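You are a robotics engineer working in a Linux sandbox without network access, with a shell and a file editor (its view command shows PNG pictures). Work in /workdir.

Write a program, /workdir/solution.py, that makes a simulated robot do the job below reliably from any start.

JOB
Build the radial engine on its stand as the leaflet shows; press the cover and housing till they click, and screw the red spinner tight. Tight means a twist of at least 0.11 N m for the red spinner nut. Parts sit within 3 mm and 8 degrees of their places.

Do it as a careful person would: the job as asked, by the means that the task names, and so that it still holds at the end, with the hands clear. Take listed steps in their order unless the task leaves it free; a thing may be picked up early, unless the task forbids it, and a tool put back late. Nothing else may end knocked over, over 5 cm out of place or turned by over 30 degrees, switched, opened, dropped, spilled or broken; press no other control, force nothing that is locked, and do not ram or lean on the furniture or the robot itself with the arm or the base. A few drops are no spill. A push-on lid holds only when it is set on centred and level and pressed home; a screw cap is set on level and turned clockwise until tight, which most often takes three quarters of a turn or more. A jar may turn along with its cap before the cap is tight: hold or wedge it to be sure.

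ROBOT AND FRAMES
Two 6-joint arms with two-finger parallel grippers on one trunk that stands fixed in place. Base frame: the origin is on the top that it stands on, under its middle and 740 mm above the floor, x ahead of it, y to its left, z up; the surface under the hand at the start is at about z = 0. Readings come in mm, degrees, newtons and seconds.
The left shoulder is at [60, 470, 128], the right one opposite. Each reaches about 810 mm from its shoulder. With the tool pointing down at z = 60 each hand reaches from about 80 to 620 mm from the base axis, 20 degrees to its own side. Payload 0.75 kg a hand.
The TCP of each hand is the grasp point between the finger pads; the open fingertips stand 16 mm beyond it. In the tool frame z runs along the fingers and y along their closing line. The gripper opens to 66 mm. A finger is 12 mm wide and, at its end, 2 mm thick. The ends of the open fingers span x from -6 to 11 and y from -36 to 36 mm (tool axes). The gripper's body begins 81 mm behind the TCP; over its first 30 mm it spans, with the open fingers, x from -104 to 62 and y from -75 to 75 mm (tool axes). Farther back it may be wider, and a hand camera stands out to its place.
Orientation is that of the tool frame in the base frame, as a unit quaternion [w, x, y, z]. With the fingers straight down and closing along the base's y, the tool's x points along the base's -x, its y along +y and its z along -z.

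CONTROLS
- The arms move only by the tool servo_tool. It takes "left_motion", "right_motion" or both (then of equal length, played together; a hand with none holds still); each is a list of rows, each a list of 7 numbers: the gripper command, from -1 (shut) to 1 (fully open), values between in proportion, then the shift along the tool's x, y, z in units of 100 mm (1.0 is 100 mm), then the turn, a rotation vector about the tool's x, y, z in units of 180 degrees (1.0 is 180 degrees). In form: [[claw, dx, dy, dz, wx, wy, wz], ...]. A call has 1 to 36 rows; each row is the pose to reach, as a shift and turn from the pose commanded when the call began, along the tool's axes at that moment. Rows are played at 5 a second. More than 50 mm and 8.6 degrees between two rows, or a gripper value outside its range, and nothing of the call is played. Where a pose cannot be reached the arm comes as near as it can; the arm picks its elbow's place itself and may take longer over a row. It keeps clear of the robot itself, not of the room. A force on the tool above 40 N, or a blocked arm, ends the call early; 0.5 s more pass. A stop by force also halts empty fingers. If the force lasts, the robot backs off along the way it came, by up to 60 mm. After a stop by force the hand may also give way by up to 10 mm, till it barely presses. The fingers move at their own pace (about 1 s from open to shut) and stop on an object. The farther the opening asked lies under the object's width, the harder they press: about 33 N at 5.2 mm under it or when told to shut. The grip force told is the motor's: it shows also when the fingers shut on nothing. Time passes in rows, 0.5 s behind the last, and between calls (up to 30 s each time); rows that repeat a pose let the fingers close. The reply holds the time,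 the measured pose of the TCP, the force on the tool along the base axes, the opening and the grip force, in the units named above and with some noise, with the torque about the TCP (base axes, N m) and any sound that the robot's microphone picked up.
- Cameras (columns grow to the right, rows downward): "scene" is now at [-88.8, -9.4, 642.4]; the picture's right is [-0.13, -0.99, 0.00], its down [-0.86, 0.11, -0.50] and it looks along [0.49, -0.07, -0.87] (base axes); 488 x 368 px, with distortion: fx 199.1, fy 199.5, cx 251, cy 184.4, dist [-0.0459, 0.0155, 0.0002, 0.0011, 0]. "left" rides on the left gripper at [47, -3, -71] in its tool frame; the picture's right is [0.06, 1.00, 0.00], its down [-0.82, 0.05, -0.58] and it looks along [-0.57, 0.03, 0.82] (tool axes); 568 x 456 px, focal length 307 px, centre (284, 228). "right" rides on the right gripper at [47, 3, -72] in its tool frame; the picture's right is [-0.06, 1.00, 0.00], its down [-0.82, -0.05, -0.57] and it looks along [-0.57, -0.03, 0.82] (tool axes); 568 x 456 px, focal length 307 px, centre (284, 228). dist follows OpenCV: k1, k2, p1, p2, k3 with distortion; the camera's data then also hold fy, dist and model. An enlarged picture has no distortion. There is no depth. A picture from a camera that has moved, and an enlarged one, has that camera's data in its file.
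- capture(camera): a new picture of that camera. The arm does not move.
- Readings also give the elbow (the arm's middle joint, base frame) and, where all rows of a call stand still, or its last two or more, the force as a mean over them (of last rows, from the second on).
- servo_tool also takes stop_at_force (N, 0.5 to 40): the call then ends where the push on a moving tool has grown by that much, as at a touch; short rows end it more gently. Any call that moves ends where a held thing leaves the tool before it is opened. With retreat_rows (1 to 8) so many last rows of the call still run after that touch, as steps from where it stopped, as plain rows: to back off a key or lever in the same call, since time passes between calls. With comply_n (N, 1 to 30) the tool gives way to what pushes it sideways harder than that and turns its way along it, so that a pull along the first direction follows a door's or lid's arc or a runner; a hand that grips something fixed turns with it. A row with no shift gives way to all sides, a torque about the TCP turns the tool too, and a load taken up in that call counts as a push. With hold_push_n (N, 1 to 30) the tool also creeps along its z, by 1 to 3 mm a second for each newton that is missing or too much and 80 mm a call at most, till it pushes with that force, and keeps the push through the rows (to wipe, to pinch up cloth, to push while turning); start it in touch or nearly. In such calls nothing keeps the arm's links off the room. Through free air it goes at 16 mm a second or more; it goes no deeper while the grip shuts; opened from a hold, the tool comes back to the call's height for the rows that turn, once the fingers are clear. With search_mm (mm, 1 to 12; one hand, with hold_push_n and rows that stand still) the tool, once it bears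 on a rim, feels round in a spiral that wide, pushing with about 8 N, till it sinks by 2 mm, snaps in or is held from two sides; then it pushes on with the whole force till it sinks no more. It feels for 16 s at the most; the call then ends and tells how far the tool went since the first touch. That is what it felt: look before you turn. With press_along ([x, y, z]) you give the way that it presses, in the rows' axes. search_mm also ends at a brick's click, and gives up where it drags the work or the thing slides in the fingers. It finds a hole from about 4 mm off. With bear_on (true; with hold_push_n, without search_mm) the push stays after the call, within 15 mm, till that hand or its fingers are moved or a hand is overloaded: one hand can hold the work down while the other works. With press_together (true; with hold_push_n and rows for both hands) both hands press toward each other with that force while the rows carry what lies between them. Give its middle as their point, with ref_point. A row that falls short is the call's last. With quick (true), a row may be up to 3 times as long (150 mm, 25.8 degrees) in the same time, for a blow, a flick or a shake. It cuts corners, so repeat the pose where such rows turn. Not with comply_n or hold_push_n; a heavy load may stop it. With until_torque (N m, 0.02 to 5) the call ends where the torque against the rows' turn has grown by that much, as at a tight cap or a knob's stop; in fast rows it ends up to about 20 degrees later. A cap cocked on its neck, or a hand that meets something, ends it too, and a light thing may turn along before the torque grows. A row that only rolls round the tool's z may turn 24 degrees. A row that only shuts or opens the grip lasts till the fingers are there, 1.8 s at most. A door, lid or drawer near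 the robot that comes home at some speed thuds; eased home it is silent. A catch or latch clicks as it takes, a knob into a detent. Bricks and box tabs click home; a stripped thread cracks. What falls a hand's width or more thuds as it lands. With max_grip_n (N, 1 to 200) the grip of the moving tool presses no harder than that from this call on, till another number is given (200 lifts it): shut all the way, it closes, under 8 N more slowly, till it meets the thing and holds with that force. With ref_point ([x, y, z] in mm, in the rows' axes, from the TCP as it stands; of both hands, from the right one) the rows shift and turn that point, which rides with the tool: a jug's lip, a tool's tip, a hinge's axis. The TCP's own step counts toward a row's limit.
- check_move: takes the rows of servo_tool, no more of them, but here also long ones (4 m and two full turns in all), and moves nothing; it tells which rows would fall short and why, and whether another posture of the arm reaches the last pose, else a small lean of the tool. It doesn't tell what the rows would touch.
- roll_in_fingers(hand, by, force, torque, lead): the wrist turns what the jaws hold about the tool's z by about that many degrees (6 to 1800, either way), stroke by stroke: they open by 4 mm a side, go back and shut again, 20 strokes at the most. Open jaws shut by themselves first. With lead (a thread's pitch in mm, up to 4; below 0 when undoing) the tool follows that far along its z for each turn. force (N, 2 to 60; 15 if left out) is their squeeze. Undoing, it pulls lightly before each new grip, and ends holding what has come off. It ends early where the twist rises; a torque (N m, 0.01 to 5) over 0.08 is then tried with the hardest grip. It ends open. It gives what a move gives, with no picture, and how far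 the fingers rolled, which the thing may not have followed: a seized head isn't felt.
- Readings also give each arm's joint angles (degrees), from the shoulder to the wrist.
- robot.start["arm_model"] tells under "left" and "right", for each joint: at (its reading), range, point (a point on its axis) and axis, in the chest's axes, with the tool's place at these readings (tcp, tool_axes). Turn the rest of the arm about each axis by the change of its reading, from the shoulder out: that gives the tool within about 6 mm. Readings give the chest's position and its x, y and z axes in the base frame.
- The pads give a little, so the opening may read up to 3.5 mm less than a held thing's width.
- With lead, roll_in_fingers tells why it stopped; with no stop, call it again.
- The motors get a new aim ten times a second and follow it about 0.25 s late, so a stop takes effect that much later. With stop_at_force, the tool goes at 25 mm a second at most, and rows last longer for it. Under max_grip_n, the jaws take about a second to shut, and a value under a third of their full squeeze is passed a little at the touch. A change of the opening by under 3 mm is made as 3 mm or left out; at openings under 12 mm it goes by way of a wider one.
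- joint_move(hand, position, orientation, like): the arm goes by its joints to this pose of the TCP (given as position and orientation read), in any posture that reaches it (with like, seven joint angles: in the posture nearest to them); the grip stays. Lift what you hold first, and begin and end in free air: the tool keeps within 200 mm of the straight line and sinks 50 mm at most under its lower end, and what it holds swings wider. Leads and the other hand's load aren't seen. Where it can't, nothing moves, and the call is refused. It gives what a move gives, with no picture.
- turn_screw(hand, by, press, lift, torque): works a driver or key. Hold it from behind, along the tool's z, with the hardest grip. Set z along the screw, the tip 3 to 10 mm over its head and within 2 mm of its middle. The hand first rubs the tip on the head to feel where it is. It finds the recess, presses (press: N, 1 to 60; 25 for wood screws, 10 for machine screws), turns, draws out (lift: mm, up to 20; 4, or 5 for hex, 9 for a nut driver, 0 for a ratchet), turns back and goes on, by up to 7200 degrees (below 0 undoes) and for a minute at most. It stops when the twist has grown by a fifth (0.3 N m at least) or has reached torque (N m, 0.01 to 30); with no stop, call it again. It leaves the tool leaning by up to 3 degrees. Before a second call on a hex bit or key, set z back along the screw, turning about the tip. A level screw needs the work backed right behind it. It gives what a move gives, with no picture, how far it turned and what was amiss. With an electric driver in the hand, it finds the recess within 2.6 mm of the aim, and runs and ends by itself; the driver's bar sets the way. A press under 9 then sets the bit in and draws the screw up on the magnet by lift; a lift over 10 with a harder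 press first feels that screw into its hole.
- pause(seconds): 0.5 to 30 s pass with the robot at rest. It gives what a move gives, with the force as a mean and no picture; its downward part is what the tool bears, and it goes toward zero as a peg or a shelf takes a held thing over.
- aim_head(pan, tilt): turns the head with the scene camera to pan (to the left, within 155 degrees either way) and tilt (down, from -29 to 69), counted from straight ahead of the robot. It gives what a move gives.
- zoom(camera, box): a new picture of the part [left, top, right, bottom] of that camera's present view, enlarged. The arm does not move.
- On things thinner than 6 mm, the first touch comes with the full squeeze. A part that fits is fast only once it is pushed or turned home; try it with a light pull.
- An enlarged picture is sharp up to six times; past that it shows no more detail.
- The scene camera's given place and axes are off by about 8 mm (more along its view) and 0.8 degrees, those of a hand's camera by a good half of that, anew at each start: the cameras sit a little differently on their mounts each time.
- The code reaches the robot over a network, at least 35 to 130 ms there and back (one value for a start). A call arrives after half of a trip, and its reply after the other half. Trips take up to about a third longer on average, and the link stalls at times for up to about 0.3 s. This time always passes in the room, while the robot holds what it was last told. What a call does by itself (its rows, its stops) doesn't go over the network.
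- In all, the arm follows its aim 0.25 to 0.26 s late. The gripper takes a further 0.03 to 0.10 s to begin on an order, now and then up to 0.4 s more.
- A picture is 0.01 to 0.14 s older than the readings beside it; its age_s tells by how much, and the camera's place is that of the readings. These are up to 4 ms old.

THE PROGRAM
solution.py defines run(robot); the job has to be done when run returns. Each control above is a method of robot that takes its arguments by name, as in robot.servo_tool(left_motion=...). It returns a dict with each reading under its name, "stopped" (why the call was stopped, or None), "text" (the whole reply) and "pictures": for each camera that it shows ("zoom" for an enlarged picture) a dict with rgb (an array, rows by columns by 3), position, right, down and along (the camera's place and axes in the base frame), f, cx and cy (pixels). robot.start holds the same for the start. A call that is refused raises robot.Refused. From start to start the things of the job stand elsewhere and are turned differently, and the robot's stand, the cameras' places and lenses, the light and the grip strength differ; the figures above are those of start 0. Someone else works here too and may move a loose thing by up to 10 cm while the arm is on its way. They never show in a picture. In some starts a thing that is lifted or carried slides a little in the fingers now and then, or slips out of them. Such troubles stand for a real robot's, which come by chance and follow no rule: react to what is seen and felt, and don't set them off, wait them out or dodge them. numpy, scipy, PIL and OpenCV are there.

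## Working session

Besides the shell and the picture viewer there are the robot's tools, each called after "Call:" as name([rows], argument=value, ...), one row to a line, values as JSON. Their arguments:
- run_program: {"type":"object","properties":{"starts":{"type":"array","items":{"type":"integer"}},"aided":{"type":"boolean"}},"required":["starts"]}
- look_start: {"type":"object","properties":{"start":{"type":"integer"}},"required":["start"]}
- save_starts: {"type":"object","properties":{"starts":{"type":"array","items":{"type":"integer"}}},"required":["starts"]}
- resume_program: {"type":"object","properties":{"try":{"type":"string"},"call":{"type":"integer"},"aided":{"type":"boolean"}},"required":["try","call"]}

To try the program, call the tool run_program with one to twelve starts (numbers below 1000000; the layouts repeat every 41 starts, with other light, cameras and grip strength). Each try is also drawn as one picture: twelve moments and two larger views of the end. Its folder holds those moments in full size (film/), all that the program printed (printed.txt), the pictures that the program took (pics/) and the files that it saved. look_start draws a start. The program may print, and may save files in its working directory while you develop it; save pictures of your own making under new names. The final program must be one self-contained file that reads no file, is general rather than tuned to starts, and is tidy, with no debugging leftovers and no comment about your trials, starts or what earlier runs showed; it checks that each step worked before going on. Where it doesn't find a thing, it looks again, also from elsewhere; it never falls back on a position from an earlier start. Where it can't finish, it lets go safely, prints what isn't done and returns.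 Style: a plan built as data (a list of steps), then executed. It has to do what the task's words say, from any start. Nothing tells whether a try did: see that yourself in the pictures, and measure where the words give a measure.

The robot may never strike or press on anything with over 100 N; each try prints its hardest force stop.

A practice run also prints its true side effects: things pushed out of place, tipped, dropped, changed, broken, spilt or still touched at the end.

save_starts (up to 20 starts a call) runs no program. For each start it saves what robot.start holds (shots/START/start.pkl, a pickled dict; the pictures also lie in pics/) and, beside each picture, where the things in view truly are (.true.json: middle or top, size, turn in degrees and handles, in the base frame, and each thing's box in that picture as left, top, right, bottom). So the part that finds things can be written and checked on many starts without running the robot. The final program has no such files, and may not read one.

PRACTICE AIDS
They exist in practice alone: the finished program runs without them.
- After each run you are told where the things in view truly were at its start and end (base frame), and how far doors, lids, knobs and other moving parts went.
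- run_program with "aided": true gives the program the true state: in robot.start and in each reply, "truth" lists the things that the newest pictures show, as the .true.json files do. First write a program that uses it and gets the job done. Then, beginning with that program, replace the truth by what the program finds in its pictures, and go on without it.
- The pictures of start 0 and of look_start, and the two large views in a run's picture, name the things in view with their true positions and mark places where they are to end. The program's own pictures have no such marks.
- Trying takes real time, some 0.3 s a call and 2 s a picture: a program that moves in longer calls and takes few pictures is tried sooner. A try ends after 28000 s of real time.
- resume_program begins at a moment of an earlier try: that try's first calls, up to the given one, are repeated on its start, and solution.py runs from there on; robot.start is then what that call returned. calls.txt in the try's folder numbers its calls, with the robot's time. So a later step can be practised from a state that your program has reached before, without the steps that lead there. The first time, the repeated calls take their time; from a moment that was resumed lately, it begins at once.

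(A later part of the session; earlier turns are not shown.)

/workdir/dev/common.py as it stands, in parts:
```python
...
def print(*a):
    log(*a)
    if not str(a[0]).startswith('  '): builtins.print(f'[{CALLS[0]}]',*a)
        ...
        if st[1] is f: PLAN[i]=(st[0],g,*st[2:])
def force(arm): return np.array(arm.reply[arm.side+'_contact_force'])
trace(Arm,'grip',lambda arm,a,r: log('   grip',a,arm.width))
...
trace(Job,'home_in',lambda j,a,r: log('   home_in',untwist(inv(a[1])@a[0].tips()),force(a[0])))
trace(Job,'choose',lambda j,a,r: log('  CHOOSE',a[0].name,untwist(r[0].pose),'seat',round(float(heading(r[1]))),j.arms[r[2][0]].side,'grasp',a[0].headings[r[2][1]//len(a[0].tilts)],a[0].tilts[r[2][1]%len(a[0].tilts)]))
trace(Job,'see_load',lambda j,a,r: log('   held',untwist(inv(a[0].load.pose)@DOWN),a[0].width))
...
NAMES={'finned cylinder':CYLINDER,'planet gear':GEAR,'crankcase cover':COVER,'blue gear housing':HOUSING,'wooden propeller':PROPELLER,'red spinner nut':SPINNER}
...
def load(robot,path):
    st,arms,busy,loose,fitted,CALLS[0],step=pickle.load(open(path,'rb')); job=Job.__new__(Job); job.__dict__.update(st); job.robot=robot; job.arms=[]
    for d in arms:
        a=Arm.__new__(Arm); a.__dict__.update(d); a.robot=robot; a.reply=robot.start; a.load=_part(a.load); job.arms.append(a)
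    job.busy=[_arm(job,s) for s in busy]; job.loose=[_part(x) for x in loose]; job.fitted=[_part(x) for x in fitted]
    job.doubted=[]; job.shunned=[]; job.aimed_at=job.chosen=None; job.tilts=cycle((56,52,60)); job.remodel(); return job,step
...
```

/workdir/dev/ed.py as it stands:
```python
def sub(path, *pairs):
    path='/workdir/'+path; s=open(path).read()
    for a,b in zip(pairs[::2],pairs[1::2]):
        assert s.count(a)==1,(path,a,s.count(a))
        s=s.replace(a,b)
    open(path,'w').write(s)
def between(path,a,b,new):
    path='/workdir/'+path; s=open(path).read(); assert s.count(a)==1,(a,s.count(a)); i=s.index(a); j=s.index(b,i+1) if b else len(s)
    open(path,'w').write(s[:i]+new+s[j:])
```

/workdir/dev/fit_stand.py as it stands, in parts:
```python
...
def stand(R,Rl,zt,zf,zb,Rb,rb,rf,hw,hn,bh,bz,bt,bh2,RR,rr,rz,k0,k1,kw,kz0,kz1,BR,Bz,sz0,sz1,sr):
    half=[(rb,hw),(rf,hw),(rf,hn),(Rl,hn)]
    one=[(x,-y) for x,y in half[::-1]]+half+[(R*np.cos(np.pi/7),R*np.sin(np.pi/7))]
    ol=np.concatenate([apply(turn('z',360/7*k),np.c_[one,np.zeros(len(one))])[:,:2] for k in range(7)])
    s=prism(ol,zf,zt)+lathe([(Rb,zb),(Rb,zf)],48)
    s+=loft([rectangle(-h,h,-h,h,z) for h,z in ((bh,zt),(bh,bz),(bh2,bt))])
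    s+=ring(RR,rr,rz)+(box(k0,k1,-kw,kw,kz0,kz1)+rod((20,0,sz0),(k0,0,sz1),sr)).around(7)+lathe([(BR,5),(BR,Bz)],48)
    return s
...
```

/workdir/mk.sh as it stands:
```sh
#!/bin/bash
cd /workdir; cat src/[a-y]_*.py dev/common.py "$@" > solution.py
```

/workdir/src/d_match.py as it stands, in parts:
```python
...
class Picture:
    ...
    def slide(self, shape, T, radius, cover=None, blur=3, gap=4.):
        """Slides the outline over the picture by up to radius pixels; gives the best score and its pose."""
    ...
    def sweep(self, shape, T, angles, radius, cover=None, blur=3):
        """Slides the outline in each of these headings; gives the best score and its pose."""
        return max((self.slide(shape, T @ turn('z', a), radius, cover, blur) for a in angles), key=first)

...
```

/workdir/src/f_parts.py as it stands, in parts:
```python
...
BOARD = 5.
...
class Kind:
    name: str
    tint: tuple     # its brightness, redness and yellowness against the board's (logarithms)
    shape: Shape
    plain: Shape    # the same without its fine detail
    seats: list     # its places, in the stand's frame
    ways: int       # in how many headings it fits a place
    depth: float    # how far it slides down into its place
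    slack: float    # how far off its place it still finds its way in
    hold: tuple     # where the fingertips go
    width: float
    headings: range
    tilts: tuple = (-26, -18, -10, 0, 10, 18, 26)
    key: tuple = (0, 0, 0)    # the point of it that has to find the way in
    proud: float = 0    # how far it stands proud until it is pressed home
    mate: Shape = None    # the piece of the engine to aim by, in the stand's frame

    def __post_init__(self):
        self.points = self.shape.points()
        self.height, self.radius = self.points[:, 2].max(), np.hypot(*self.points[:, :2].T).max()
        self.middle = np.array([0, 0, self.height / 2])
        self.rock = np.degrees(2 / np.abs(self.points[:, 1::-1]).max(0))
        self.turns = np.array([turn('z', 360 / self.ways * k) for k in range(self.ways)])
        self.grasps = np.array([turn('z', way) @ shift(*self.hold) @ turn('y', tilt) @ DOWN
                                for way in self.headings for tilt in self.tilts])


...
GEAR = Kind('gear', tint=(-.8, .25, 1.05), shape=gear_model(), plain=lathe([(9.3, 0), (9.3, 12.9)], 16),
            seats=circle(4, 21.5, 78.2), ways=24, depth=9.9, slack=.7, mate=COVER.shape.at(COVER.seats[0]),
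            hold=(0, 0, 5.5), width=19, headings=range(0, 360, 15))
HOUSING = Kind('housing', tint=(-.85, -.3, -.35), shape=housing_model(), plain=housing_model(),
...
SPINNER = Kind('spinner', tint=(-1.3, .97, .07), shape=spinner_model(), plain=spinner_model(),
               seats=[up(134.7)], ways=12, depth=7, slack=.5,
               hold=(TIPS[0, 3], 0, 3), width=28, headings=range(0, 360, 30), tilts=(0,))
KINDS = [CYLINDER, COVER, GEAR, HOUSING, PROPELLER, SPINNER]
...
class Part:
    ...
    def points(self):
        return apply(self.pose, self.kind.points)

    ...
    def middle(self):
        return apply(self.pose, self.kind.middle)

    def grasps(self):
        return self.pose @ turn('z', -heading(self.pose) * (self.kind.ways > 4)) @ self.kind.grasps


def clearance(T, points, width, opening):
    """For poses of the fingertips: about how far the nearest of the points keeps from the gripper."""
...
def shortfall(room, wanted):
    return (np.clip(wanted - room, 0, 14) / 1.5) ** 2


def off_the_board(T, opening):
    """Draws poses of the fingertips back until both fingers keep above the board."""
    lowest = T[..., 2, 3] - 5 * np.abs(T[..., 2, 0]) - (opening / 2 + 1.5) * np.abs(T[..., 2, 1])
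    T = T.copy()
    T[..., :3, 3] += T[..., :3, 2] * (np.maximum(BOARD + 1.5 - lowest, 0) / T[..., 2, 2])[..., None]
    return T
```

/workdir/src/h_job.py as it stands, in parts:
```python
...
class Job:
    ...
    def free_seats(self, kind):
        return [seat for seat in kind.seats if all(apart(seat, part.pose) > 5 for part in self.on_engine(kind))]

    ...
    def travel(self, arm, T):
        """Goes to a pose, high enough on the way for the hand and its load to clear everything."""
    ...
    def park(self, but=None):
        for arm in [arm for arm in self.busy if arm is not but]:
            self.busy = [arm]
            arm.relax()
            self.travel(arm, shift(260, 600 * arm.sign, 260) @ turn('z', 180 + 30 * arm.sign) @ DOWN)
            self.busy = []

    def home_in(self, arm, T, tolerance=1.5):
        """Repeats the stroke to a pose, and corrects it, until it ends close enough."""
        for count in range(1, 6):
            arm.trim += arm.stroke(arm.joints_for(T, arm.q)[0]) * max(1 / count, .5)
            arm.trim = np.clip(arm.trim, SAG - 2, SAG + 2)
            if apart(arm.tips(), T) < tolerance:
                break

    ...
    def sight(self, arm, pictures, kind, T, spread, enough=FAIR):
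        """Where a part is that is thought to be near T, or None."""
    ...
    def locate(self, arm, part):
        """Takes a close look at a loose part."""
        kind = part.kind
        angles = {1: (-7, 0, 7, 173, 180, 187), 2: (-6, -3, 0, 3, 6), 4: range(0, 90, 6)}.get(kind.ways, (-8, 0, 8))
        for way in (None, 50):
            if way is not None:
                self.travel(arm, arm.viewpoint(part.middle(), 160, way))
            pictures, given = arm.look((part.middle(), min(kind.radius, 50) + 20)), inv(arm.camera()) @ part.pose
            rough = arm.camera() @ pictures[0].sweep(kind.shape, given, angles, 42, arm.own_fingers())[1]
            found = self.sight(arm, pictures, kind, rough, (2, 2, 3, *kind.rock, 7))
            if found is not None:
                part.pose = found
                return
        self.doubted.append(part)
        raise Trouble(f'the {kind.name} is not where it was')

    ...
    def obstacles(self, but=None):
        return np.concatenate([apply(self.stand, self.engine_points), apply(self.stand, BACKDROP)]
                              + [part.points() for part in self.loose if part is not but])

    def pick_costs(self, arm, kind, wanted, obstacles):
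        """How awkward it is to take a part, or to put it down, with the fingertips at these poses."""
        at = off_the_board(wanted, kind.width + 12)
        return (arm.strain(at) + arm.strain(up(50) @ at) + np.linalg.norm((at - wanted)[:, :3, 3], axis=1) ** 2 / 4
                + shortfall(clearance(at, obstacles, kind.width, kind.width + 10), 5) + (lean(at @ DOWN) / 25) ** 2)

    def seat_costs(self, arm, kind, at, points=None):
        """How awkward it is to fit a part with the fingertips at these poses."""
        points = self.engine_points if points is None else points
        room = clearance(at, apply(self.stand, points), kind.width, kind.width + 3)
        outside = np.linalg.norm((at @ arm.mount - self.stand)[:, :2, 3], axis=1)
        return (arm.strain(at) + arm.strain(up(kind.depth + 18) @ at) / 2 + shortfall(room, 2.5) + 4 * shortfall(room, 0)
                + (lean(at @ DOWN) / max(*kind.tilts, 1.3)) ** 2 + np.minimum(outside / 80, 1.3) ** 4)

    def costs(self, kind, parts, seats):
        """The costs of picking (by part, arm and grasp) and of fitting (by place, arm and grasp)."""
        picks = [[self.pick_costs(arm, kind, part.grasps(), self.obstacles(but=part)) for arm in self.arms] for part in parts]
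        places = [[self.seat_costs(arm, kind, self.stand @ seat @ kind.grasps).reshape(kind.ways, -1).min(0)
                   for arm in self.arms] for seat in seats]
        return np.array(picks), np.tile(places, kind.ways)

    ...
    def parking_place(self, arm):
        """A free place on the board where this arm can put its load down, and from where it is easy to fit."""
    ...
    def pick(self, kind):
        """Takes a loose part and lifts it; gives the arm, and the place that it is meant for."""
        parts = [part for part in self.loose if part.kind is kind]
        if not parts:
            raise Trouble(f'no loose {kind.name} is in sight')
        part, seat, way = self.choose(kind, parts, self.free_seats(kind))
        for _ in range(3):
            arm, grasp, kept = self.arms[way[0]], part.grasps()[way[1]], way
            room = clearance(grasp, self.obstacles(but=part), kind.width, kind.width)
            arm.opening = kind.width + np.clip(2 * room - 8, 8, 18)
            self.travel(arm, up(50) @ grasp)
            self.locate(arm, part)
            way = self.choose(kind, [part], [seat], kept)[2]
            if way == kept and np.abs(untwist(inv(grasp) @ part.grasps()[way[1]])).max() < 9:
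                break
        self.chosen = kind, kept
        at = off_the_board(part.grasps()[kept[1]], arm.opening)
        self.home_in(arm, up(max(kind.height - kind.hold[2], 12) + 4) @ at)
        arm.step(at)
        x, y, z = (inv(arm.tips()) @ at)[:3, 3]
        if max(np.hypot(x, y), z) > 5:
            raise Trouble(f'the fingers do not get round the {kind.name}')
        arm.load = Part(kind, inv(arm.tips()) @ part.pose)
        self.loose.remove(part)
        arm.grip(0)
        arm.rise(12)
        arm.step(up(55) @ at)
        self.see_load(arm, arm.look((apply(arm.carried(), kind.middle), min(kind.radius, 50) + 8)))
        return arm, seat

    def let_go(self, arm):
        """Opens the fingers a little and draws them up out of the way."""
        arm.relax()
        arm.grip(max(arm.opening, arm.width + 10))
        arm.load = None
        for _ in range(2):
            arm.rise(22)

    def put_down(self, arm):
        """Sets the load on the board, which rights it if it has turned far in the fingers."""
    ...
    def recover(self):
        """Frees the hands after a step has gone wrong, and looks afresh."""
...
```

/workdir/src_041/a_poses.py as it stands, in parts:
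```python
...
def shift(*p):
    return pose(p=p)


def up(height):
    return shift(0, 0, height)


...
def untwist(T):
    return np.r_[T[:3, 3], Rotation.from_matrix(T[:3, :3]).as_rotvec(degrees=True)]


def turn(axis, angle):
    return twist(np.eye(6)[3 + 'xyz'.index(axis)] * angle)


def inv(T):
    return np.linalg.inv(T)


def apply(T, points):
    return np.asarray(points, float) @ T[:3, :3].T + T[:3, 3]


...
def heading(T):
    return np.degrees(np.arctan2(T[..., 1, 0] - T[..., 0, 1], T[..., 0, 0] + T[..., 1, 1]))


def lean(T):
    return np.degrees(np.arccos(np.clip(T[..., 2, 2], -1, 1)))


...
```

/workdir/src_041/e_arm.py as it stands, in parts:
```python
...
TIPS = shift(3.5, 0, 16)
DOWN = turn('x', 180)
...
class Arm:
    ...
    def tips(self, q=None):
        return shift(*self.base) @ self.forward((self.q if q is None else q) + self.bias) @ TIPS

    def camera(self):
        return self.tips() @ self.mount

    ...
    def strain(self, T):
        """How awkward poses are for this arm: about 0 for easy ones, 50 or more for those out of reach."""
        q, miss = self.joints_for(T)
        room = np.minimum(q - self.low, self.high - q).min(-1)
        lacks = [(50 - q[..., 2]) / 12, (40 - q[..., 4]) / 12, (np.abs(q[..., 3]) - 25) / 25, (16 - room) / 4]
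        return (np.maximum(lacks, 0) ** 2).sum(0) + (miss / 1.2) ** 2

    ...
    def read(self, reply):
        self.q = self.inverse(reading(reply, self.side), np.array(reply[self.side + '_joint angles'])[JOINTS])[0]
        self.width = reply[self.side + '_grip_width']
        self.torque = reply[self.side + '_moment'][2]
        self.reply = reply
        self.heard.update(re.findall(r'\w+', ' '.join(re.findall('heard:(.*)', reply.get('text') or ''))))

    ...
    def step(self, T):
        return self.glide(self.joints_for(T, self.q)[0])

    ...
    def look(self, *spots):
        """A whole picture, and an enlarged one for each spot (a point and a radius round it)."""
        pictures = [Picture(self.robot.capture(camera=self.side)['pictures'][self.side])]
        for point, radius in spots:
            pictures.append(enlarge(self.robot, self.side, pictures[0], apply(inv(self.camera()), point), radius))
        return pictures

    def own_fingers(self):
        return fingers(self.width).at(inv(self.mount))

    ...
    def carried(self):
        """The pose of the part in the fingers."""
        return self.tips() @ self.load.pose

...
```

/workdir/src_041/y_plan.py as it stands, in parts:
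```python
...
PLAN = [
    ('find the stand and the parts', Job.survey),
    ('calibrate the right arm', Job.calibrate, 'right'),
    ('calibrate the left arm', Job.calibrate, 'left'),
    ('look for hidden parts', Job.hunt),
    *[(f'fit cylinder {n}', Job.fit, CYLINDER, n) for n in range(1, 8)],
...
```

```bash
cd /workdir && rm -rf src_043 && cp -r src src_043 && cat dev/ed.py && cat dev/x_res.py && cat > /tmp/e1.py <<'E'
exec(open('/workdir/dev/ed.py').read())
sub('src/f_parts.py',
"""    mate: Shape = None    # the piece of the engine to aim by, in the stand's frame
""","""    mate: Shape = None    # the piece of the engine to aim by, in the stand's frame
    topples: bool = False    # whether it is a round part that may lie on its side after a fall
""",
"""        self.grasps = np.array([turn('z', way) @ shift(*self.hold) @ turn('y', tilt) @ DOWN
                                for way in self.headings for tilt in self.tilts])
""","""        holds = [shift(*self.hold) @ turn('y', tilt) for tilt in self.tilts]
        if self.topples:
            holds += [up(7) @ turn('y', tilt) @ up(-3) for tilt in (-62, 62)]
        self.grasps = np.array([turn('z', way) @ hold @ DOWN for way in self.headings for hold in holds])
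""",
"hold=(0, 0, 5.5), width=19, headings=range(0, 360, 15))","hold=(0, 0, 4.5), width=19, headings=range(0, 360, 15), topples=True)",
"headings=range(0, 360, 30), tilts=(0,))","headings=range(0, 360, 30), tilts=(0,), topples=True)",
"""    def grasps(self):
        return self.pose""","""    def underside(self):
        return self.points()[:, 2].min()

    def toppled(self):
        \"\"\"The poses in which it might lie on its side at this spot.\"\"\"
        spot = shift(*self.middle()[:2], BOARD + self.kind.radius)
        return [spot @ turn('z', a) @ turn('y', 90) @ shift(*-self.kind.middle) for a in range(0, 360, 15) if self.kind.topples]

    def grasps(self):
        return self.pose""",
'''def off_the_board(T, opening):
    """Draws poses of the fingertips back until both fingers keep above the board."""''',
'''def kept_above(floor, T, opening):
    """Draws poses of the fingertips back until both fingers keep above a height."""''',
"np.maximum(BOARD + 1.5 - lowest, 0) / T[..., 2, 2])","np.maximum(floor + 1.5 - lowest, 0) / np.minimum(T[..., 2, 2], -.5))")
sub('src/h_job.py',
"""    def pick_costs(self, arm, kind, wanted, obstacles):
        \"\"\"How awkward it is to take a part, or to put it down, with the fingertips at these poses.\"\"\"
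        at = off_the_board(wanted, kind.width + 12)
        return (arm.strain(at) + arm.strain(up(50) @ at) + np.linalg.norm((at - wanted)[:, :3, 3], axis=1) ** 2 / 4
                + shortfall(clearance(at, obstacles, kind.width, kind.width + 10), 5) + (lean(at @ DOWN) / 25) ** 2)
""","""    def pick_costs(self, arm, kind, wanted, obstacles, floor=BOARD):
        \"\"\"How awkward it is to take a part, or to put it down, with the fingertips at these poses.\"\"\"
        at = kept_above(floor, wanted, kind.width + 12)
        return (arm.strain(at) + arm.strain(up(50) @ at) + np.linalg.norm((at - wanted)[:, :3, 3], axis=1) ** 2 / 4
                + shortfall(clearance(at, obstacles, kind.width, kind.width + 10), 5) + slant_cost(at, 25))
""",
"""        return (arm.strain(at) + arm.strain(up(kind.depth + 18) @ at) / 2 + shortfall(room, 2.5) + 4 * shortfall(room, 0)
                + (lean(at @ DOWN) / max(*kind.tilts, 1.3)) ** 2 + np.minimum(outside / 80, 1.3) ** 4)
""","""        wobble = np.linalg.norm((at @ inv(TIPS) - self.stand)[:, :2, 3], axis=1) * (kind is SPINNER)
        return (arm.strain(at) + arm.strain(up(kind.depth + 18) @ at) / 2 + shortfall(room, 2.5) + 4 * shortfall(room, 0)
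                + slant_cost(at, max(*kind.tilts, 1.3)) + np.minimum(outside / 80, 1.3) ** 4 + (wobble / .55) ** 2)
""",
"""        picks = [[self.pick_costs(arm, kind, part.grasps(), self.obstacles(but=part)) for arm in self.arms] for part in parts]
""","""        picks = [[self.pick_costs(arm, kind, part.grasps(), self.obstacles(but=part), part.underside())
                  for arm in self.arms] for part in parts]
""",
"""        at = off_the_board(part.grasps()[kept[1]], arm.opening)
        self.home_in(arm, up(max(kind.height - kind.hold[2], 12) + 4) @ at)
        arm.step(at)
""","""        at = kept_above(part.underside(), part.grasps()[kept[1]], arm.opening)
        self.home_in(arm, up(max(kind.height - kind.hold[2], 12) + 4) @ at)
        if kind is SPINNER:
            self.home_in(arm, at, .8)
        else:
            arm.step(at)
""",
"""            pictures, given = arm.look((part.middle(), min(kind.radius, 50) + 20)), inv(arm.camera()) @ part.pose
            rough = arm.camera() @ pictures[0].sweep(kind.shape, given, angles, 42, arm.own_fingers())[1]
            found = self.sight(arm, pictures, kind, rough, (2, 2, 3, *kind.rock, 7))
""","""            pictures, world = arm.look((part.middle(), min(kind.radius, 50) + 20)), inv(arm.camera())
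            poses = [part.pose @ turn('z', a) for a in angles] + part.toppled()
            rough = max((pictures[0].slide(kind.shape, world @ T, 42, arm.own_fingers()) for T in poses), key=first)[1]
            found = self.sight(arm, pictures, kind, arm.camera() @ rough, (2, 2, 3, *kind.rock, 7))
""")
sub('src/f_parts.py',
"""def kept_above(""",'''def slant_cost(T, usual):
    """For poses of the fingertips: how awkward the hand's lean is; beyond 36 degrees its body comes too low."""
    return (lean(T @ DOWN) / usual) ** 2 + 2 * shortfall(36, lean(T @ DOWN))


def kept_above(''')
E
python3 /tmp/e1.py; sed -i 's/a\[0\].headings\[r\[2\]\[1\]\/\/len(a\[0\].tilts)\],a\[0\].tilts\[r\[2\]\[1\]%len(a\[0\].tilts)\])/a[0].headings[r[2][1]\/\/len(_tl(a[0]))],_tl(a[0])[r[2][1]%len(_tl(a[0]))])/' dev/common.py; sed -i 's/^def force(arm)/def _tl(k): return k.tilts+(-62,62)*k.topples\ndef force(arm)/' dev/common.py; grep -n "_tl" dev/common.py | cut -c1-150
cat > dev/x_fall.py <<'E'
def _truth(job,kind,tag):
    job.robot.aim_head(pan=0,tilt=56); job.robot.capture(camera='scene')
    T=[t for t in job.robot.truth if NAMES.get(t['name']) is kind]
    for t in T: print(tag,t['name'],t['centre'],'tilt',t['tilt'],'yaw',t['yaw'])
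    return T
def topple(job,kind,n):
    for k in range(3):
        arm,seat=job.pick(kind)
        place=job.parking_place(arm); at=place@inv(arm.load.pose)
        job.travel(arm,up(70)@at)
        T=arm.tips(); s=untwist(inv(T@DOWN)@arm.carried())[4]
        opts=[up(75-T[2,3])@shift(*T[:3,3])@turn('z',heading(T@DOWN)+h)@turn('y',a)@DOWN for a in (-50,50) for h in range(0,360,30)]
        best=min(opts,key=lambda O: arm.strain(O)-lean(O@arm.load.pose)/5)
        job.travel(arm,best); print('drop',kind.name,lean(arm.carried()),arm.carried()[:3,3])
        job.let_go(arm); job.robot.pause(seconds=3); job.park()
        T=_truth(job,kind,'dropped')
        job.recover()
        if sum(50<t['tilt']<130 for t in T)>=n: return
def stand_up(job,kind):
    for k in range(4):
        job.park()
        T=[t for t in _truth(job,kind,'now') if 50<t['tilt']<130]
        if not T: return
        c=np.array(T[0]['centre']); parts=sorted([p for p in job.loose if p.kind is kind],key=lambda p: np.linalg.norm(p.middle()-c))
        if not parts or np.linalg.norm(parts[0].middle()-c)>35: print('NOT FOUND',kind.name); return
        _choose=job.choose; job.choose=lambda kind,ps,*a: _choose(kind,[parts[0]],*a)
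        try: arm,seat=job.pick(kind)
        finally: del job.choose
        seats=np.array([o@sp for o in job.free_seats(kind) for sp in kind.turns])
        print('seat cost',job.seat_costs(arm,kind,job.stand@seats@inv(arm.load.pose)).min())
        job.put_down(arm)
PLAN[4:]=[('topple gear',topple,GEAR,1),('topple spinner',topple,SPINNER,1),('up gear',stand_up,GEAR),('up spinner',stand_up,SPINNER)]
E
./mk.sh dev/x_fall.py && python3 -c "import solution"
```

```text
def sub(path, *pairs):
    path='/workdir/'+path; s=open(path).read()
    for a,b in zip(pairs[::2],pairs[1::2]):
        assert s.count(a)==1,(path,a,s.count(a))
        s=s.replace(a,b)
    open(path,'w').write(s)
def between(path,a,b,new):
    path='/workdir/'+path; s=open(path).read(); assert s.count(a)==1,(a,s.count(a)); i=s.index(a); j=s.index(b,i+1) if b else len(s)
    open(path,'w').write(s[:i]+new+s[j:])
RESUME='/workdir/runs/036_start86/s_680.pkl'
54:def _tl(k): return k.tilts+(-62,62)*k.topples
61:trace(Job,'choose',lambda j,a,r: log('  CHOOSE',a[0].name,untwist(r[0].pose),'seat',round(float(heading(r[1]))),j.arms[r[2][0]].side,'grasp',a[0].h
```

Call:
run_program(starts=[248,249,250,251], aided=true)

```text
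start 248: the program ran to its end; ended at 342 s after 237 calls; force stops 0; side effects: none; picture: runs/044_start248/film.png
truly, at the start (base frame, mm): finned cylinder middle [517.0, 390.0, 17.0], turned 165.0 degrees; finned cylinder middle [437.0, 355.0, 18.0], turned 93.0 degrees; finned cylinder middle [436.0, 231.0, 18.0], turned -16.0 degrees; finned cylinder middle [471.0, 284.0, 18.0], turned -25.0 degrees; finned cylinder middle [325.0, 306.0, 18.0], turned 59.0 degrees; finned cylinder middle [387.0, 171.0, 18.0], turned -47.0 degrees; finned cylinder middle [245.0, 377.0, 18.0], turned 38.0 degrees; planet gear middle [484.0, -105.0, 12.0], turned -162.0 degrees; planet gear middle [516.0, -236.0, 12.0], turned 149.0 degrees; planet gear middle [350.0, -405.0, 12.0], turned -73.0 degrees; planet gear middle [528.0, -349.0, 9.0], turned 67.0 degrees; wooden propeller middle [212.0, -173.0, 12.0], turned -40.0 degrees; crankcase cover middle [445.0, -190.0, 18.0], turned -90.0 degrees; blue gear housing middle [438.0, -427.0, 35.0], turned 80.0 degrees; red spinner nut middle [194.0, -5.0, 21.0], turned 106.0 degrees; engine stand middle [372.0, 15.0, 40.0], turned -90.0 degrees
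truly, at the end (base frame, mm): finned cylinder middle [517.0, 390.0, 17.0], turned 165.0 degrees; finned cylinder middle [437.0, 355.0, 18.0], turned 93.0 degrees; finned cylinder middle [436.0, 231.0, 18.0], turned -16.0 degrees; finned cylinder middle [471.0, 284.0, 18.0], turned -25.0 degrees; finned cylinder middle [325.0, 306.0, 18.0], turned 59.0 degrees; finned cylinder middle [387.0, 171.0, 18.0], turned -47.0 degrees; finned cylinder middle [245.0, 377.0, 18.0], turned 38.0 degrees; planet gear middle [240.0, 104.0, 12.0], turned 24.0 degrees; planet gear middle [516.0, -236.0, 12.0], turned 149.0 degrees; planet gear middle [350.0, -405.0, 12.0], turned -73.0 degrees; planet gear middle [528.0, -349.0, 9.0], turned 67.0 degrees; wooden propeller middle [212.0, -173.0, 12.0], turned -40.0 degrees; crankcase cover middle [445.0, -190.0, 18.0], turned -90.0 degrees; blue gear housing middle [438.0, -427.0, 35.0], turned 80.0 degrees; red spinner nut middle [238.0, -71.0, 21.0], turned 34.0 degrees; grass pack middle [241.0, -655.0, 12.0], turned -91.0 degrees
[64] drop gear 59.40492690190024 [258.77  96.42  71.49]
[73] dropped planet gear [224.0, 94.0, 12.0] tilt 180 yaw 171.0
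[73] dropped planet gear [516.0, -236.0, 12.0] tilt 0 yaw 149.0
[73] dropped planet gear [350.0, -405.0, 12.0] tilt 0 yaw -73.0
[73] dropped planet gear [528.0, -349.0, 9.0] tilt 19 yaw 67.0
[98] drop gear 50.164782855193714 [248.03 111.38  72.38]
[107] dropped planet gear [226.0, 128.0, 14.0] tilt 90 yaw 79.0
[107] dropped planet gear [516.0, -236.0, 12.0] tilt 0 yaw 149.0
[107] dropped planet gear [350.0, -405.0, 12.0] tilt 0 yaw -73.0
[107] dropped planet gear [528.0, -349.0, 9.0] tilt 19 yaw 67.0
[131] drop spinner 50.3424321533447 [307.87 113.4   76.1 ]
[140] dropped red spinner nut [285.0, 88.0, 18.0] tilt 102 yaw -57.0
[152] now planet gear [226.0, 128.0, 14.0] tilt 90 yaw 79.0
[152] now planet gear [516.0, -236.0, 12.0] tilt 0 yaw 149.0
[152] now planet gear [350.0, -405.0, 12.0] tilt 0 yaw -73.0
[152] now planet gear [528.0, -349.0, 9.0] tilt 19 yaw 67.0
[166] seat cost 182.2346739028487
[174] put down gear [245.9  105.67   5.     0.     0.    59.39]
[178] now planet gear [240.0, 104.0, 12.0] tilt 180 yaw 24.0
[178] now planet gear [516.0, -236.0, 12.0] tilt 0 yaw 149.0
[178] now planet gear [350.0, -405.0, 12.0] tilt 0 yaw -73.0
[178] now planet gear [528.0, -349.0, 9.0] tilt 19 yaw 67.0
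[180] now red spinner nut [285.0, 88.0, 18.0] tilt 102 yaw -57.0
[186] Trouble: no hand gets at the spinner.
[186] failed: up spinner
[205] now red spinner nut [285.0, 88.0, 18.0] tilt 102 yaw -57.0
[225] seat cost 2896.758950352965
[233] put down spinner [244.14 -77.97   5.     0.     0.   -80.14]
[237] now red spinner nut [238.0, -71.0, 21.0] tilt 0 yaw 34.0
[237] The engine is built.
[237] end t 342.3 real 312

start 249: the program ran to its end; ended at 345 s after 279 calls; force stops 0; side effects: none; picture: runs/044_start249/film.png
truly, at the start (base frame, mm): finned cylinder middle [330.0, 456.0, 16.0], turned -57.0 degrees; finned cylinder middle [462.0, 324.0, 18.0], turned -105.0 degrees; finned cylinder middle [354.0, 238.0, 18.0], turned 157.0 degrees; finned cylinder middle [473.0, 448.0, 17.0], turned 89.0 degrees; finned cylinder middle [528.0, 329.0, 16.0], turned 76.0 degrees; finned cylinder middle [342.0, 149.0, 18.0], turned -123.0 degrees; finned cylinder middle [222.0, 312.0, 18.0], turned 75.0 degrees; planet gear middle [323.0, -399.0, 12.0], turned 138.0 degrees; planet gear middle [323.0, -243.0, 12.0], turned -125.0 degrees; wooden propeller middle [176.0, -316.0, 7.0], turned -91.0 degrees; crankcase cover middle [420.0, -198.0, 18.0], turned -117.0 degrees; blue gear housing middle [427.0, -344.0, 37.0], turned -101.0 degrees; red spinner nut middle [277.0, 250.0, 21.0], turned -138.0 degrees; engine stand middle [372.0, 15.0, 40.0], turned -90.0 degrees; cream work board middle [355.0, 15.0, 3.0], turned -90.0 degrees; radial engine leaflet middle [637.0, -39.0, 133.0], turned -91.0 degrees
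truly, at the end (base frame, mm): finned cylinder middle [330.0, 456.0, 16.0], turned -57.0 degrees; finned cylinder middle [462.0, 324.0, 18.0], turned -105.0 degrees; finned cylinder middle [354.0, 238.0, 18.0], turned 157.0 degrees; finned cylinder middle [473.0, 448.0, 17.0], turned 89.0 degrees; finned cylinder middle [528.0, 329.0, 16.0], turned 76.0 degrees; finned cylinder middle [342.0, 149.0, 18.0], turned -123.0 degrees; finned cylinder middle [222.0, 312.0, 18.0], turned 75.0 degrees; planet gear middle [525.0, -371.0, 10.0], turned -108.0 degrees; planet gear middle [323.0, -399.0, 12.0], turned 138.0 degrees; planet gear middle [236.0, -72.0, 12.0], turned -169.0 degrees; wooden propeller middle [176.0, -316.0, 7.0], turned -91.0 degrees; crankcase cover middle [420.0, -198.0, 18.0], turned -117.0 degrees; blue gear housing middle [427.0, -344.0, 37.0], turned -101.0 degrees; red spinner nut middle [273.0, 110.0, 18.0], turned -89.0 degrees; grass pack middle [241.0, -655.0, 12.0], turned -91.0 degrees; putty pack middle [309.0, -655.0, 14.0], turned -90.0 degrees
[63] drop gear 60.153426793914804 [262.62  93.    66.75]
[72] dropped planet gear [481.0, 54.0, 12.0] tilt 0 yaw 84.0
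[72] dropped planet gear [323.0, -399.0, 12.0] tilt 0 yaw 138.0
[72] dropped planet gear [247.0, 24.0, 14.0] tilt 90 yaw 81.0
[98] drop spinner 50.112150566032426 [246.23 108.7   72.64]
[107] dropped red spinner nut [273.0, 110.0, 18.0] tilt 102 yaw -89.0
[119] now planet gear [323.0, -399.0, 12.0] tilt 0 yaw 138.0
[119] now planet gear [247.0, 24.0, 14.0] tilt 90 yaw 81.0
[135] seat cost 182.2965891152855
[143] put down gear [245.88 -78.48   5.     0.     0.   -20.69]
[147] now planet gear [323.0, -399.0, 12.0] tilt 0 yaw 138.0
[147] now planet gear [236.0, -72.0, 12.0] tilt 0 yaw -169.0
[149] now red spinner nut [273.0, 110.0, 18.0] tilt 102 yaw -89.0
[152] Trouble: no hand gets at the spinner.
[152] failed: up spinner
[171] now red spinner nut [273.0, 110.0, 18.0] tilt 102 yaw -89.0
[174] Trouble: no hand gets at the spinner.
[174] failed: up spinner
[193] now red spinner nut [273.0, 110.0, 18.0] tilt 102 yaw -89.0
[196] Trouble: no hand gets at the spinner.
[196] failed: up spinner
[215] now red spinner nut [273.0, 110.0, 18.0] tilt 102 yaw -89.0
[218] Trouble: no hand gets at the spinner.
[218] failed: up spinner
[237] now red spinner nut [273.0, 110.0, 18.0] tilt 102 yaw -89.0
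[240] Trouble: no hand gets at the spinner.
[240] failed: up spinner
[259] now red spinner nut [273.0, 110.0, 18.0] tilt 102 yaw -89.0
[262] Trouble: no hand gets at the spinner.
[262] failed: up spinner
[279] Not done: up spinner
[279] end t 344.4 real 313

start 250: the program ran to its end; ended at 381 s after 302 calls; force stops 0; side effects: none; picture: runs/044_start250/film.png
truly, at the start (base frame, mm): finned cylinder middle [538.0, 364.0, 16.0], turned 163.0 degrees; finned cylinder middle [508.0, 436.0, 17.0], turned 108.0 degrees; finned cylinder middle [413.0, 204.0, 18.0], turned -143.0 degrees; finned cylinder middle [382.0, 363.0, 18.0], turned -166.0 degrees; finned cylinder middle [331.0, 286.0, 18.0], turned -18.0 degrees; finned cylinder middle [341.0, 172.0, 18.0], turned 73.0 degrees; finned cylinder middle [243.0, 363.0, 18.0], turned 142.0 degrees; planet gear middle [344.0, -107.0, 12.0], turned -44.0 degrees; planet gear middle [485.0, -283.0, 12.0], turned -131.0 degrees; planet gear middle [381.0, -337.0, 12.0], turned 159.0 degrees; planet gear middle [343.0, -394.0, 12.0], turned -96.0 degrees; wooden propeller middle [244.0, -371.0, 12.0], turned 84.0 degrees; crankcase cover middle [445.0, -190.0, 18.0], turned -90.0 degrees; blue gear housing middle [499.0, -369.0, 37.0], turned -123.0 degrees; red spinner nut middle [213.0, 264.0, 21.0], turned -16.0 degrees; engine stand middle [372.0, 15.0, 40.0], turned -90.0 degrees
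truly, at the end (base frame, mm): finned cylinder middle [538.0, 364.0, 16.0], turned 163.0 degrees; finned cylinder middle [508.0, 436.0, 17.0], turned 108.0 degrees; finned cylinder middle [413.0, 204.0, 18.0], turned -143.0 degrees; finned cylinder middle [382.0, 363.0, 18.0], turned -166.0 degrees; finned cylinder middle [331.0, 286.0, 18.0], turned -18.0 degrees; finned cylinder middle [341.0, 172.0, 18.0], turned 73.0 degrees; finned cylinder middle [243.0, 363.0, 18.0], turned 142.0 degrees; planet gear middle [344.0, -107.0, 12.0], turned -44.0 degrees; planet gear middle [485.0, -283.0, 12.0], turned -131.0 degrees; planet gear middle [381.0, -337.0, 12.0], turned 159.0 degrees; planet gear middle [237.0, 102.0, 12.0], turned 40.0 degrees; wooden propeller middle [244.0, -371.0, 12.0], turned 84.0 degrees; crankcase cover middle [445.0, -190.0, 18.0], turned -90.0 degrees; blue gear housing middle [499.0, -369.0, 37.0], turned -123.0 degrees; red spinner nut middle [290.0, 54.0, 18.0], turned 122.0 degrees; engine stand middle [372.0, 15.0, 40.0], turned -90.0 degrees
[64] drop gear 59.787681509221855 [248.68  94.96  64.38]
[73] dropped planet gear [344.0, -107.0, 12.0] tilt 0 yaw -44.0
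[73] dropped planet gear [485.0, -283.0, 12.0] tilt 0 yaw -131.0
[73] dropped planet gear [381.0, -337.0, 12.0] tilt 0 yaw 159.0
[73] dropped planet gear [258.0, 58.0, 14.0] tilt 90 yaw 125.0
[101] drop spinner 50.729110096124565 [242.84 114.34  66.36]
[110] dropped red spinner nut [290.0, 54.0, 18.0] tilt 102 yaw 122.0
[122] now planet gear [344.0, -107.0, 12.0] tilt 0 yaw -44.0
[122] now planet gear [485.0, -283.0, 12.0] tilt 0 yaw -131.0
[122] now planet gear [381.0, -337.0, 12.0] tilt 0 yaw 159.0
[122] now planet gear [258.0, 57.0, 14.0] tilt 90 yaw 124.0
[138] seat cost 182.04963623795172
[146] put down gear [239.68 103.78   5.     0.     0.    39.53]
[150] now planet gear [344.0, -107.0, 12.0] tilt 0 yaw -44.0
[150] now planet gear [485.0, -283.0, 12.0] tilt 0 yaw -131.0
[150] now planet gear [381.0, -337.0, 12.0] tilt 0 yaw 159.0
[150] now planet gear [237.0, 102.0, 12.0] tilt 0 yaw 40.0
[152] now red spinner nut [290.0, 54.0, 18.0] tilt 102 yaw 122.0
[158] Trouble: no hand gets at the spinner.
[158] failed: up spinner
[177] now red spinner nut [290.0, 54.0, 18.0] tilt 102 yaw 122.0
[183] Trouble: no hand gets at the spinner.
[183] failed: up spinner
[202] now red spinner nut [290.0, 54.0, 18.0] tilt 102 yaw 122.0
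[208] Trouble: no hand gets at the spinner.
[208] failed: up spinner
[227] now red spinner nut [290.0, 54.0, 18.0] tilt 102 yaw 122.0
[233] Trouble: no hand gets at the spinner.
[233] failed: up spinner
[252] now red spinner nut [290.0, 54.0, 18.0] tilt 102 yaw 122.0
[258] Trouble: no hand gets at the spinner.
[258] failed: up spinner
[277] now red spinner nut [290.0, 54.0, 18.0] tilt 102 yaw 122.0
[283] Trouble: the spinner is not where it was.
[283] failed: up spinner
[302] Not done: up spinner
[302] end t 380.4 real 342

start 251: the program ran to its end; ended at 298 s after 211 calls; force stops 0; side effects: none; picture: runs/044_start251/film.png
truly, at the start (base frame, mm): finned cylinder middle [456.0, 349.0, 18.0], turned 71.0 degrees; finned cylinder middle [318.0, 259.0, 18.0], turned -85.0 degrees; finned cylinder middle [483.0, 205.0, 18.0], turned 122.0 degrees; finned cylinder middle [376.0, 274.0, 18.0], turned 112.0 degrees; finned cylinder middle [524.0, 356.0, 17.0], turned -129.0 degrees; finned cylinder middle [415.0, 173.0, 18.0], turned -90.0 degrees; finned cylinder middle [303.0, 415.0, 18.0], turned -24.0 degrees; planet gear middle [379.0, 141.0, 12.0], turned 167.0 degrees; planet gear middle [402.0, -404.0, 12.0], turned -151.0 degrees; planet gear middle [326.0, -255.0, 12.0], turned -136.0 degrees; planet gear middle [448.0, -272.0, 12.0], turned 160.0 degrees; wooden propeller middle [242.0, -64.0, 12.0], turned -85.0 degrees; crankcase cover middle [367.0, -157.0, 18.0], turned -47.0 degrees; blue gear housing middle [481.0, -401.0, 37.0], turned 163.0 degrees; red spinner nut middle [132.0, 72.0, 16.0], turned -69.0 degrees; engine stand middle [372.0, 15.0, 40.0], turned -90.0 degrees
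truly, at the end (base frame, mm): finned cylinder middle [456.0, 349.0, 18.0], turned 71.0 degrees; finned cylinder middle [318.0, 259.0, 18.0], turned -85.0 degrees; finned cylinder middle [483.0, 205.0, 18.0], turned 122.0 degrees; finned cylinder middle [376.0, 274.0, 18.0], turned 112.0 degrees; finned cylinder middle [524.0, 356.0, 17.0], turned -129.0 degrees; finned cylinder middle [415.0, 173.0, 18.0], turned -90.0 degrees; finned cylinder middle [303.0, 415.0, 18.0], turned -24.0 degrees; planet gear middle [229.0, 112.0, 12.0], turned -15.0 degrees; planet gear middle [298.0, -80.0, 12.0], turned -151.0 degrees; planet gear middle [326.0, -255.0, 12.0], turned -136.0 degrees; planet gear middle [448.0, -272.0, 12.0], turned 160.0 degrees; wooden propeller middle [242.0, -64.0, 12.0], turned -85.0 degrees; crankcase cover middle [367.0, -157.0, 18.0], turned -47.0 degrees; blue gear housing middle [481.0, -401.0, 37.0], turned 163.0 degrees; red spinner nut middle [297.0, 155.0, 21.0], turned -128.0 degrees; putty pack middle [309.0, -655.0, 14.0], turned -90.0 degrees
[61] drop gear 49.903162190302076 [233.41 109.67  69.58]
[70] dropped planet gear [229.0, 112.0, 12.0] tilt 0 yaw -15.0
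[70] dropped planet gear [402.0, -404.0, 12.0] tilt 0 yaw -151.0
[70] dropped planet gear [326.0, -255.0, 12.0] tilt 0 yaw -136.0
[70] dropped planet gear [448.0, -272.0, 12.0] tilt 0 yaw 160.0
[96] drop gear 60.69715642714406 [289.   -80.41  69.15]
[105] dropped planet gear [229.0, 112.0, 12.0] tilt 0 yaw -15.0
[105] dropped planet gear [310.0, -82.0, 14.0] tilt 90 yaw 80.0
[105] dropped planet gear [326.0, -255.0, 12.0] tilt 0 yaw -136.0
[105] dropped planet gear [448.0, -272.0, 12.0] tilt 0 yaw 160.0
[131] drop spinner 50.070316803653235 [234.01 162.93  74.16]
[140] dropped red spinner nut [286.0, 178.0, 18.0] tilt 102 yaw -117.0
[152] now planet gear [229.0, 112.0, 12.0] tilt 0 yaw -15.0
[152] now planet gear [310.0, -82.0, 14.0] tilt 90 yaw 80.0
[152] now planet gear [326.0, -255.0, 12.0] tilt 0 yaw -136.0
[152] now planet gear [448.0, -272.0, 12.0] tilt 0 yaw 160.0
[168] seat cost 183.01642362975977
[176] put down gear [291.87 -76.34   5.     0.     0.    19.64]
[180] now planet gear [229.0, 112.0, 12.0] tilt 0 yaw -15.0
[180] now planet gear [298.0, -80.0, 12.0] tilt 180 yaw -151.0
[180] now planet gear [326.0, -255.0, 12.0] tilt 0 yaw -136.0
[180] now planet gear [448.0, -272.0, 12.0] tilt 0 yaw 160.0
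[182] now red spinner nut [286.0, 178.0, 18.0] tilt 102 yaw -117.0
[198] seat cost 2846.0355370857037
[207] put down spinner [292.87 157.4    5.     0.     0.    38.9 ]
[211] now red spinner nut [297.0, 155.0, 21.0] tilt 0 yaw -128.0
[211] The engine is built.
[211] end t 297.6 real 277
```

```bash
cd /workdir && cat > /tmp/e2.py <<'E'
exec(open('/workdir/dev/ed.py').read())
sub('src/f_parts.py',
"    topples: bool = False    # whether it is a round part that may lie on its side after a fall\n",
"    topples: float = 0    # how far it leans when it lies on its side after a fall\n",
"holds += [up(7) @ turn('y', tilt) @ up(-3) for tilt in (-62, 62)]","holds += [up(7) @ turn('y', side * (self.topples - 28)) @ up(-3) for side in (-1, 1)]",
"headings=range(0, 360, 15), topples=True)","headings=range(0, 360, 15), topples=90)",
"tilts=(0,), topples=True)","tilts=(0,), topples=102)")
between('src/f_parts.py',"        spot = shift(*self.middle()[:2], BOARD + self.kind.radius)","\n    def grasps(self)",
"""        lying = turn('y', self.kind.topples) @ shift(*-self.kind.middle)
        spot = shift(*self.middle()[:2], BOARD - apply(lying, self.kind.points)[:, 2].min())
        return [spot @ turn('z', a) @ lying for a in range(0, 360, 15) if self.kind.topples]
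""")
E
python3 /tmp/e2.py; sed -i 's/^def _tl(k).*/def _tl(k): return k.tilts+(-62,62)*bool(k.topples)/' dev/common.py
sed -i "s/^PLAN\[4:\]=.*/PLAN[4:]=[('topple spinner',topple,SPINNER,1),('up spinner',stand_up,SPINNER),('topple spinner2',topple,SPINNER,1),('up spinner2',stand_up,SPINNER)]/" dev/x_fall.py
./mk.sh dev/x_fall.py && python3 -c "import solution"; grep -h "locate\|CHOOSE" runs/044_start249/log.txt | tail -12; rm -f m.png; python3 dev/mont.py m.png 2 0.6 runs/044_start249/d0151.jpg runs/044_start249/d0152.jpg runs/044_start250/d0158.jpg runs/044_start250/d0155.jpg runs/044_start250/d0134.jpg 2>&1 | tail -1; ls runs/044_start250/*.jpg | tail -25 | tr '\n' ' '
```

```text
[149]   CHOOSE spinner [274.86 106.2    5.     0.     0.    -0.02] seat 0 left grasp 30 0
[152]       locate spinner 0.75
[171]   CHOOSE spinner [271.06 105.92   5.     0.     0.     0.01] seat 0 left grasp 30 0
[174]       locate spinner 0.75
[193]   CHOOSE spinner [275.71 106.33   5.     0.     0.    -0.03] seat 0 left grasp 30 0
[196]       locate spinner 0.80
[215]   CHOOSE spinner [275.82 106.27   5.     0.     0.    -0.03] seat 0 left grasp 30 0
[218]       locate spinner 0.78
[237]   CHOOSE spinner [271.06 105.92   5.     0.     0.     0.01] seat 0 left grasp 30 0
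[240]       locate spinner 0.77
[259]   CHOOSE spinner [274.78 107.08   5.     0.     0.     0.01] seat 0 left grasp 30 0
[262]       locate spinner 0.78
FileNotFoundError: [Errno 2] No such file or directory: 'runs/044_start249/d0151.jpg'
runs/044_start250/d0036.jpg runs/044_start250/d0038.jpg runs/044_start250/d0040.jpg runs/044_start250/d0042.jpg runs/044_start250/d0044.jpg runs/044_start250/d0046.jpg runs/044_start250/d0051.jpg runs/044_start250/d0061.jpg runs/044_start250/d0086.jpg runs/044_start250/d0099.jpg runs/044_start250/d0125.jpg runs/044_start250/d0128.jpg runs/044_start250/d0138.jpg runs/044_start250/d0155.jpg runs/044_start250/d0158.jpg runs/044_start250/d0180.jpg runs/044_start250/d0183.jpg runs/044_start250/d0205.jpg runs/044_start250/d0208.jpg runs/044_start250/d0230.jpg runs/044_start250/d0233.jpg runs/044_start250/d0255.jpg runs/044_start250/d0258.jpg runs/044_start250/d0280.jpg runs/044_start250/d0283.jpg 
```

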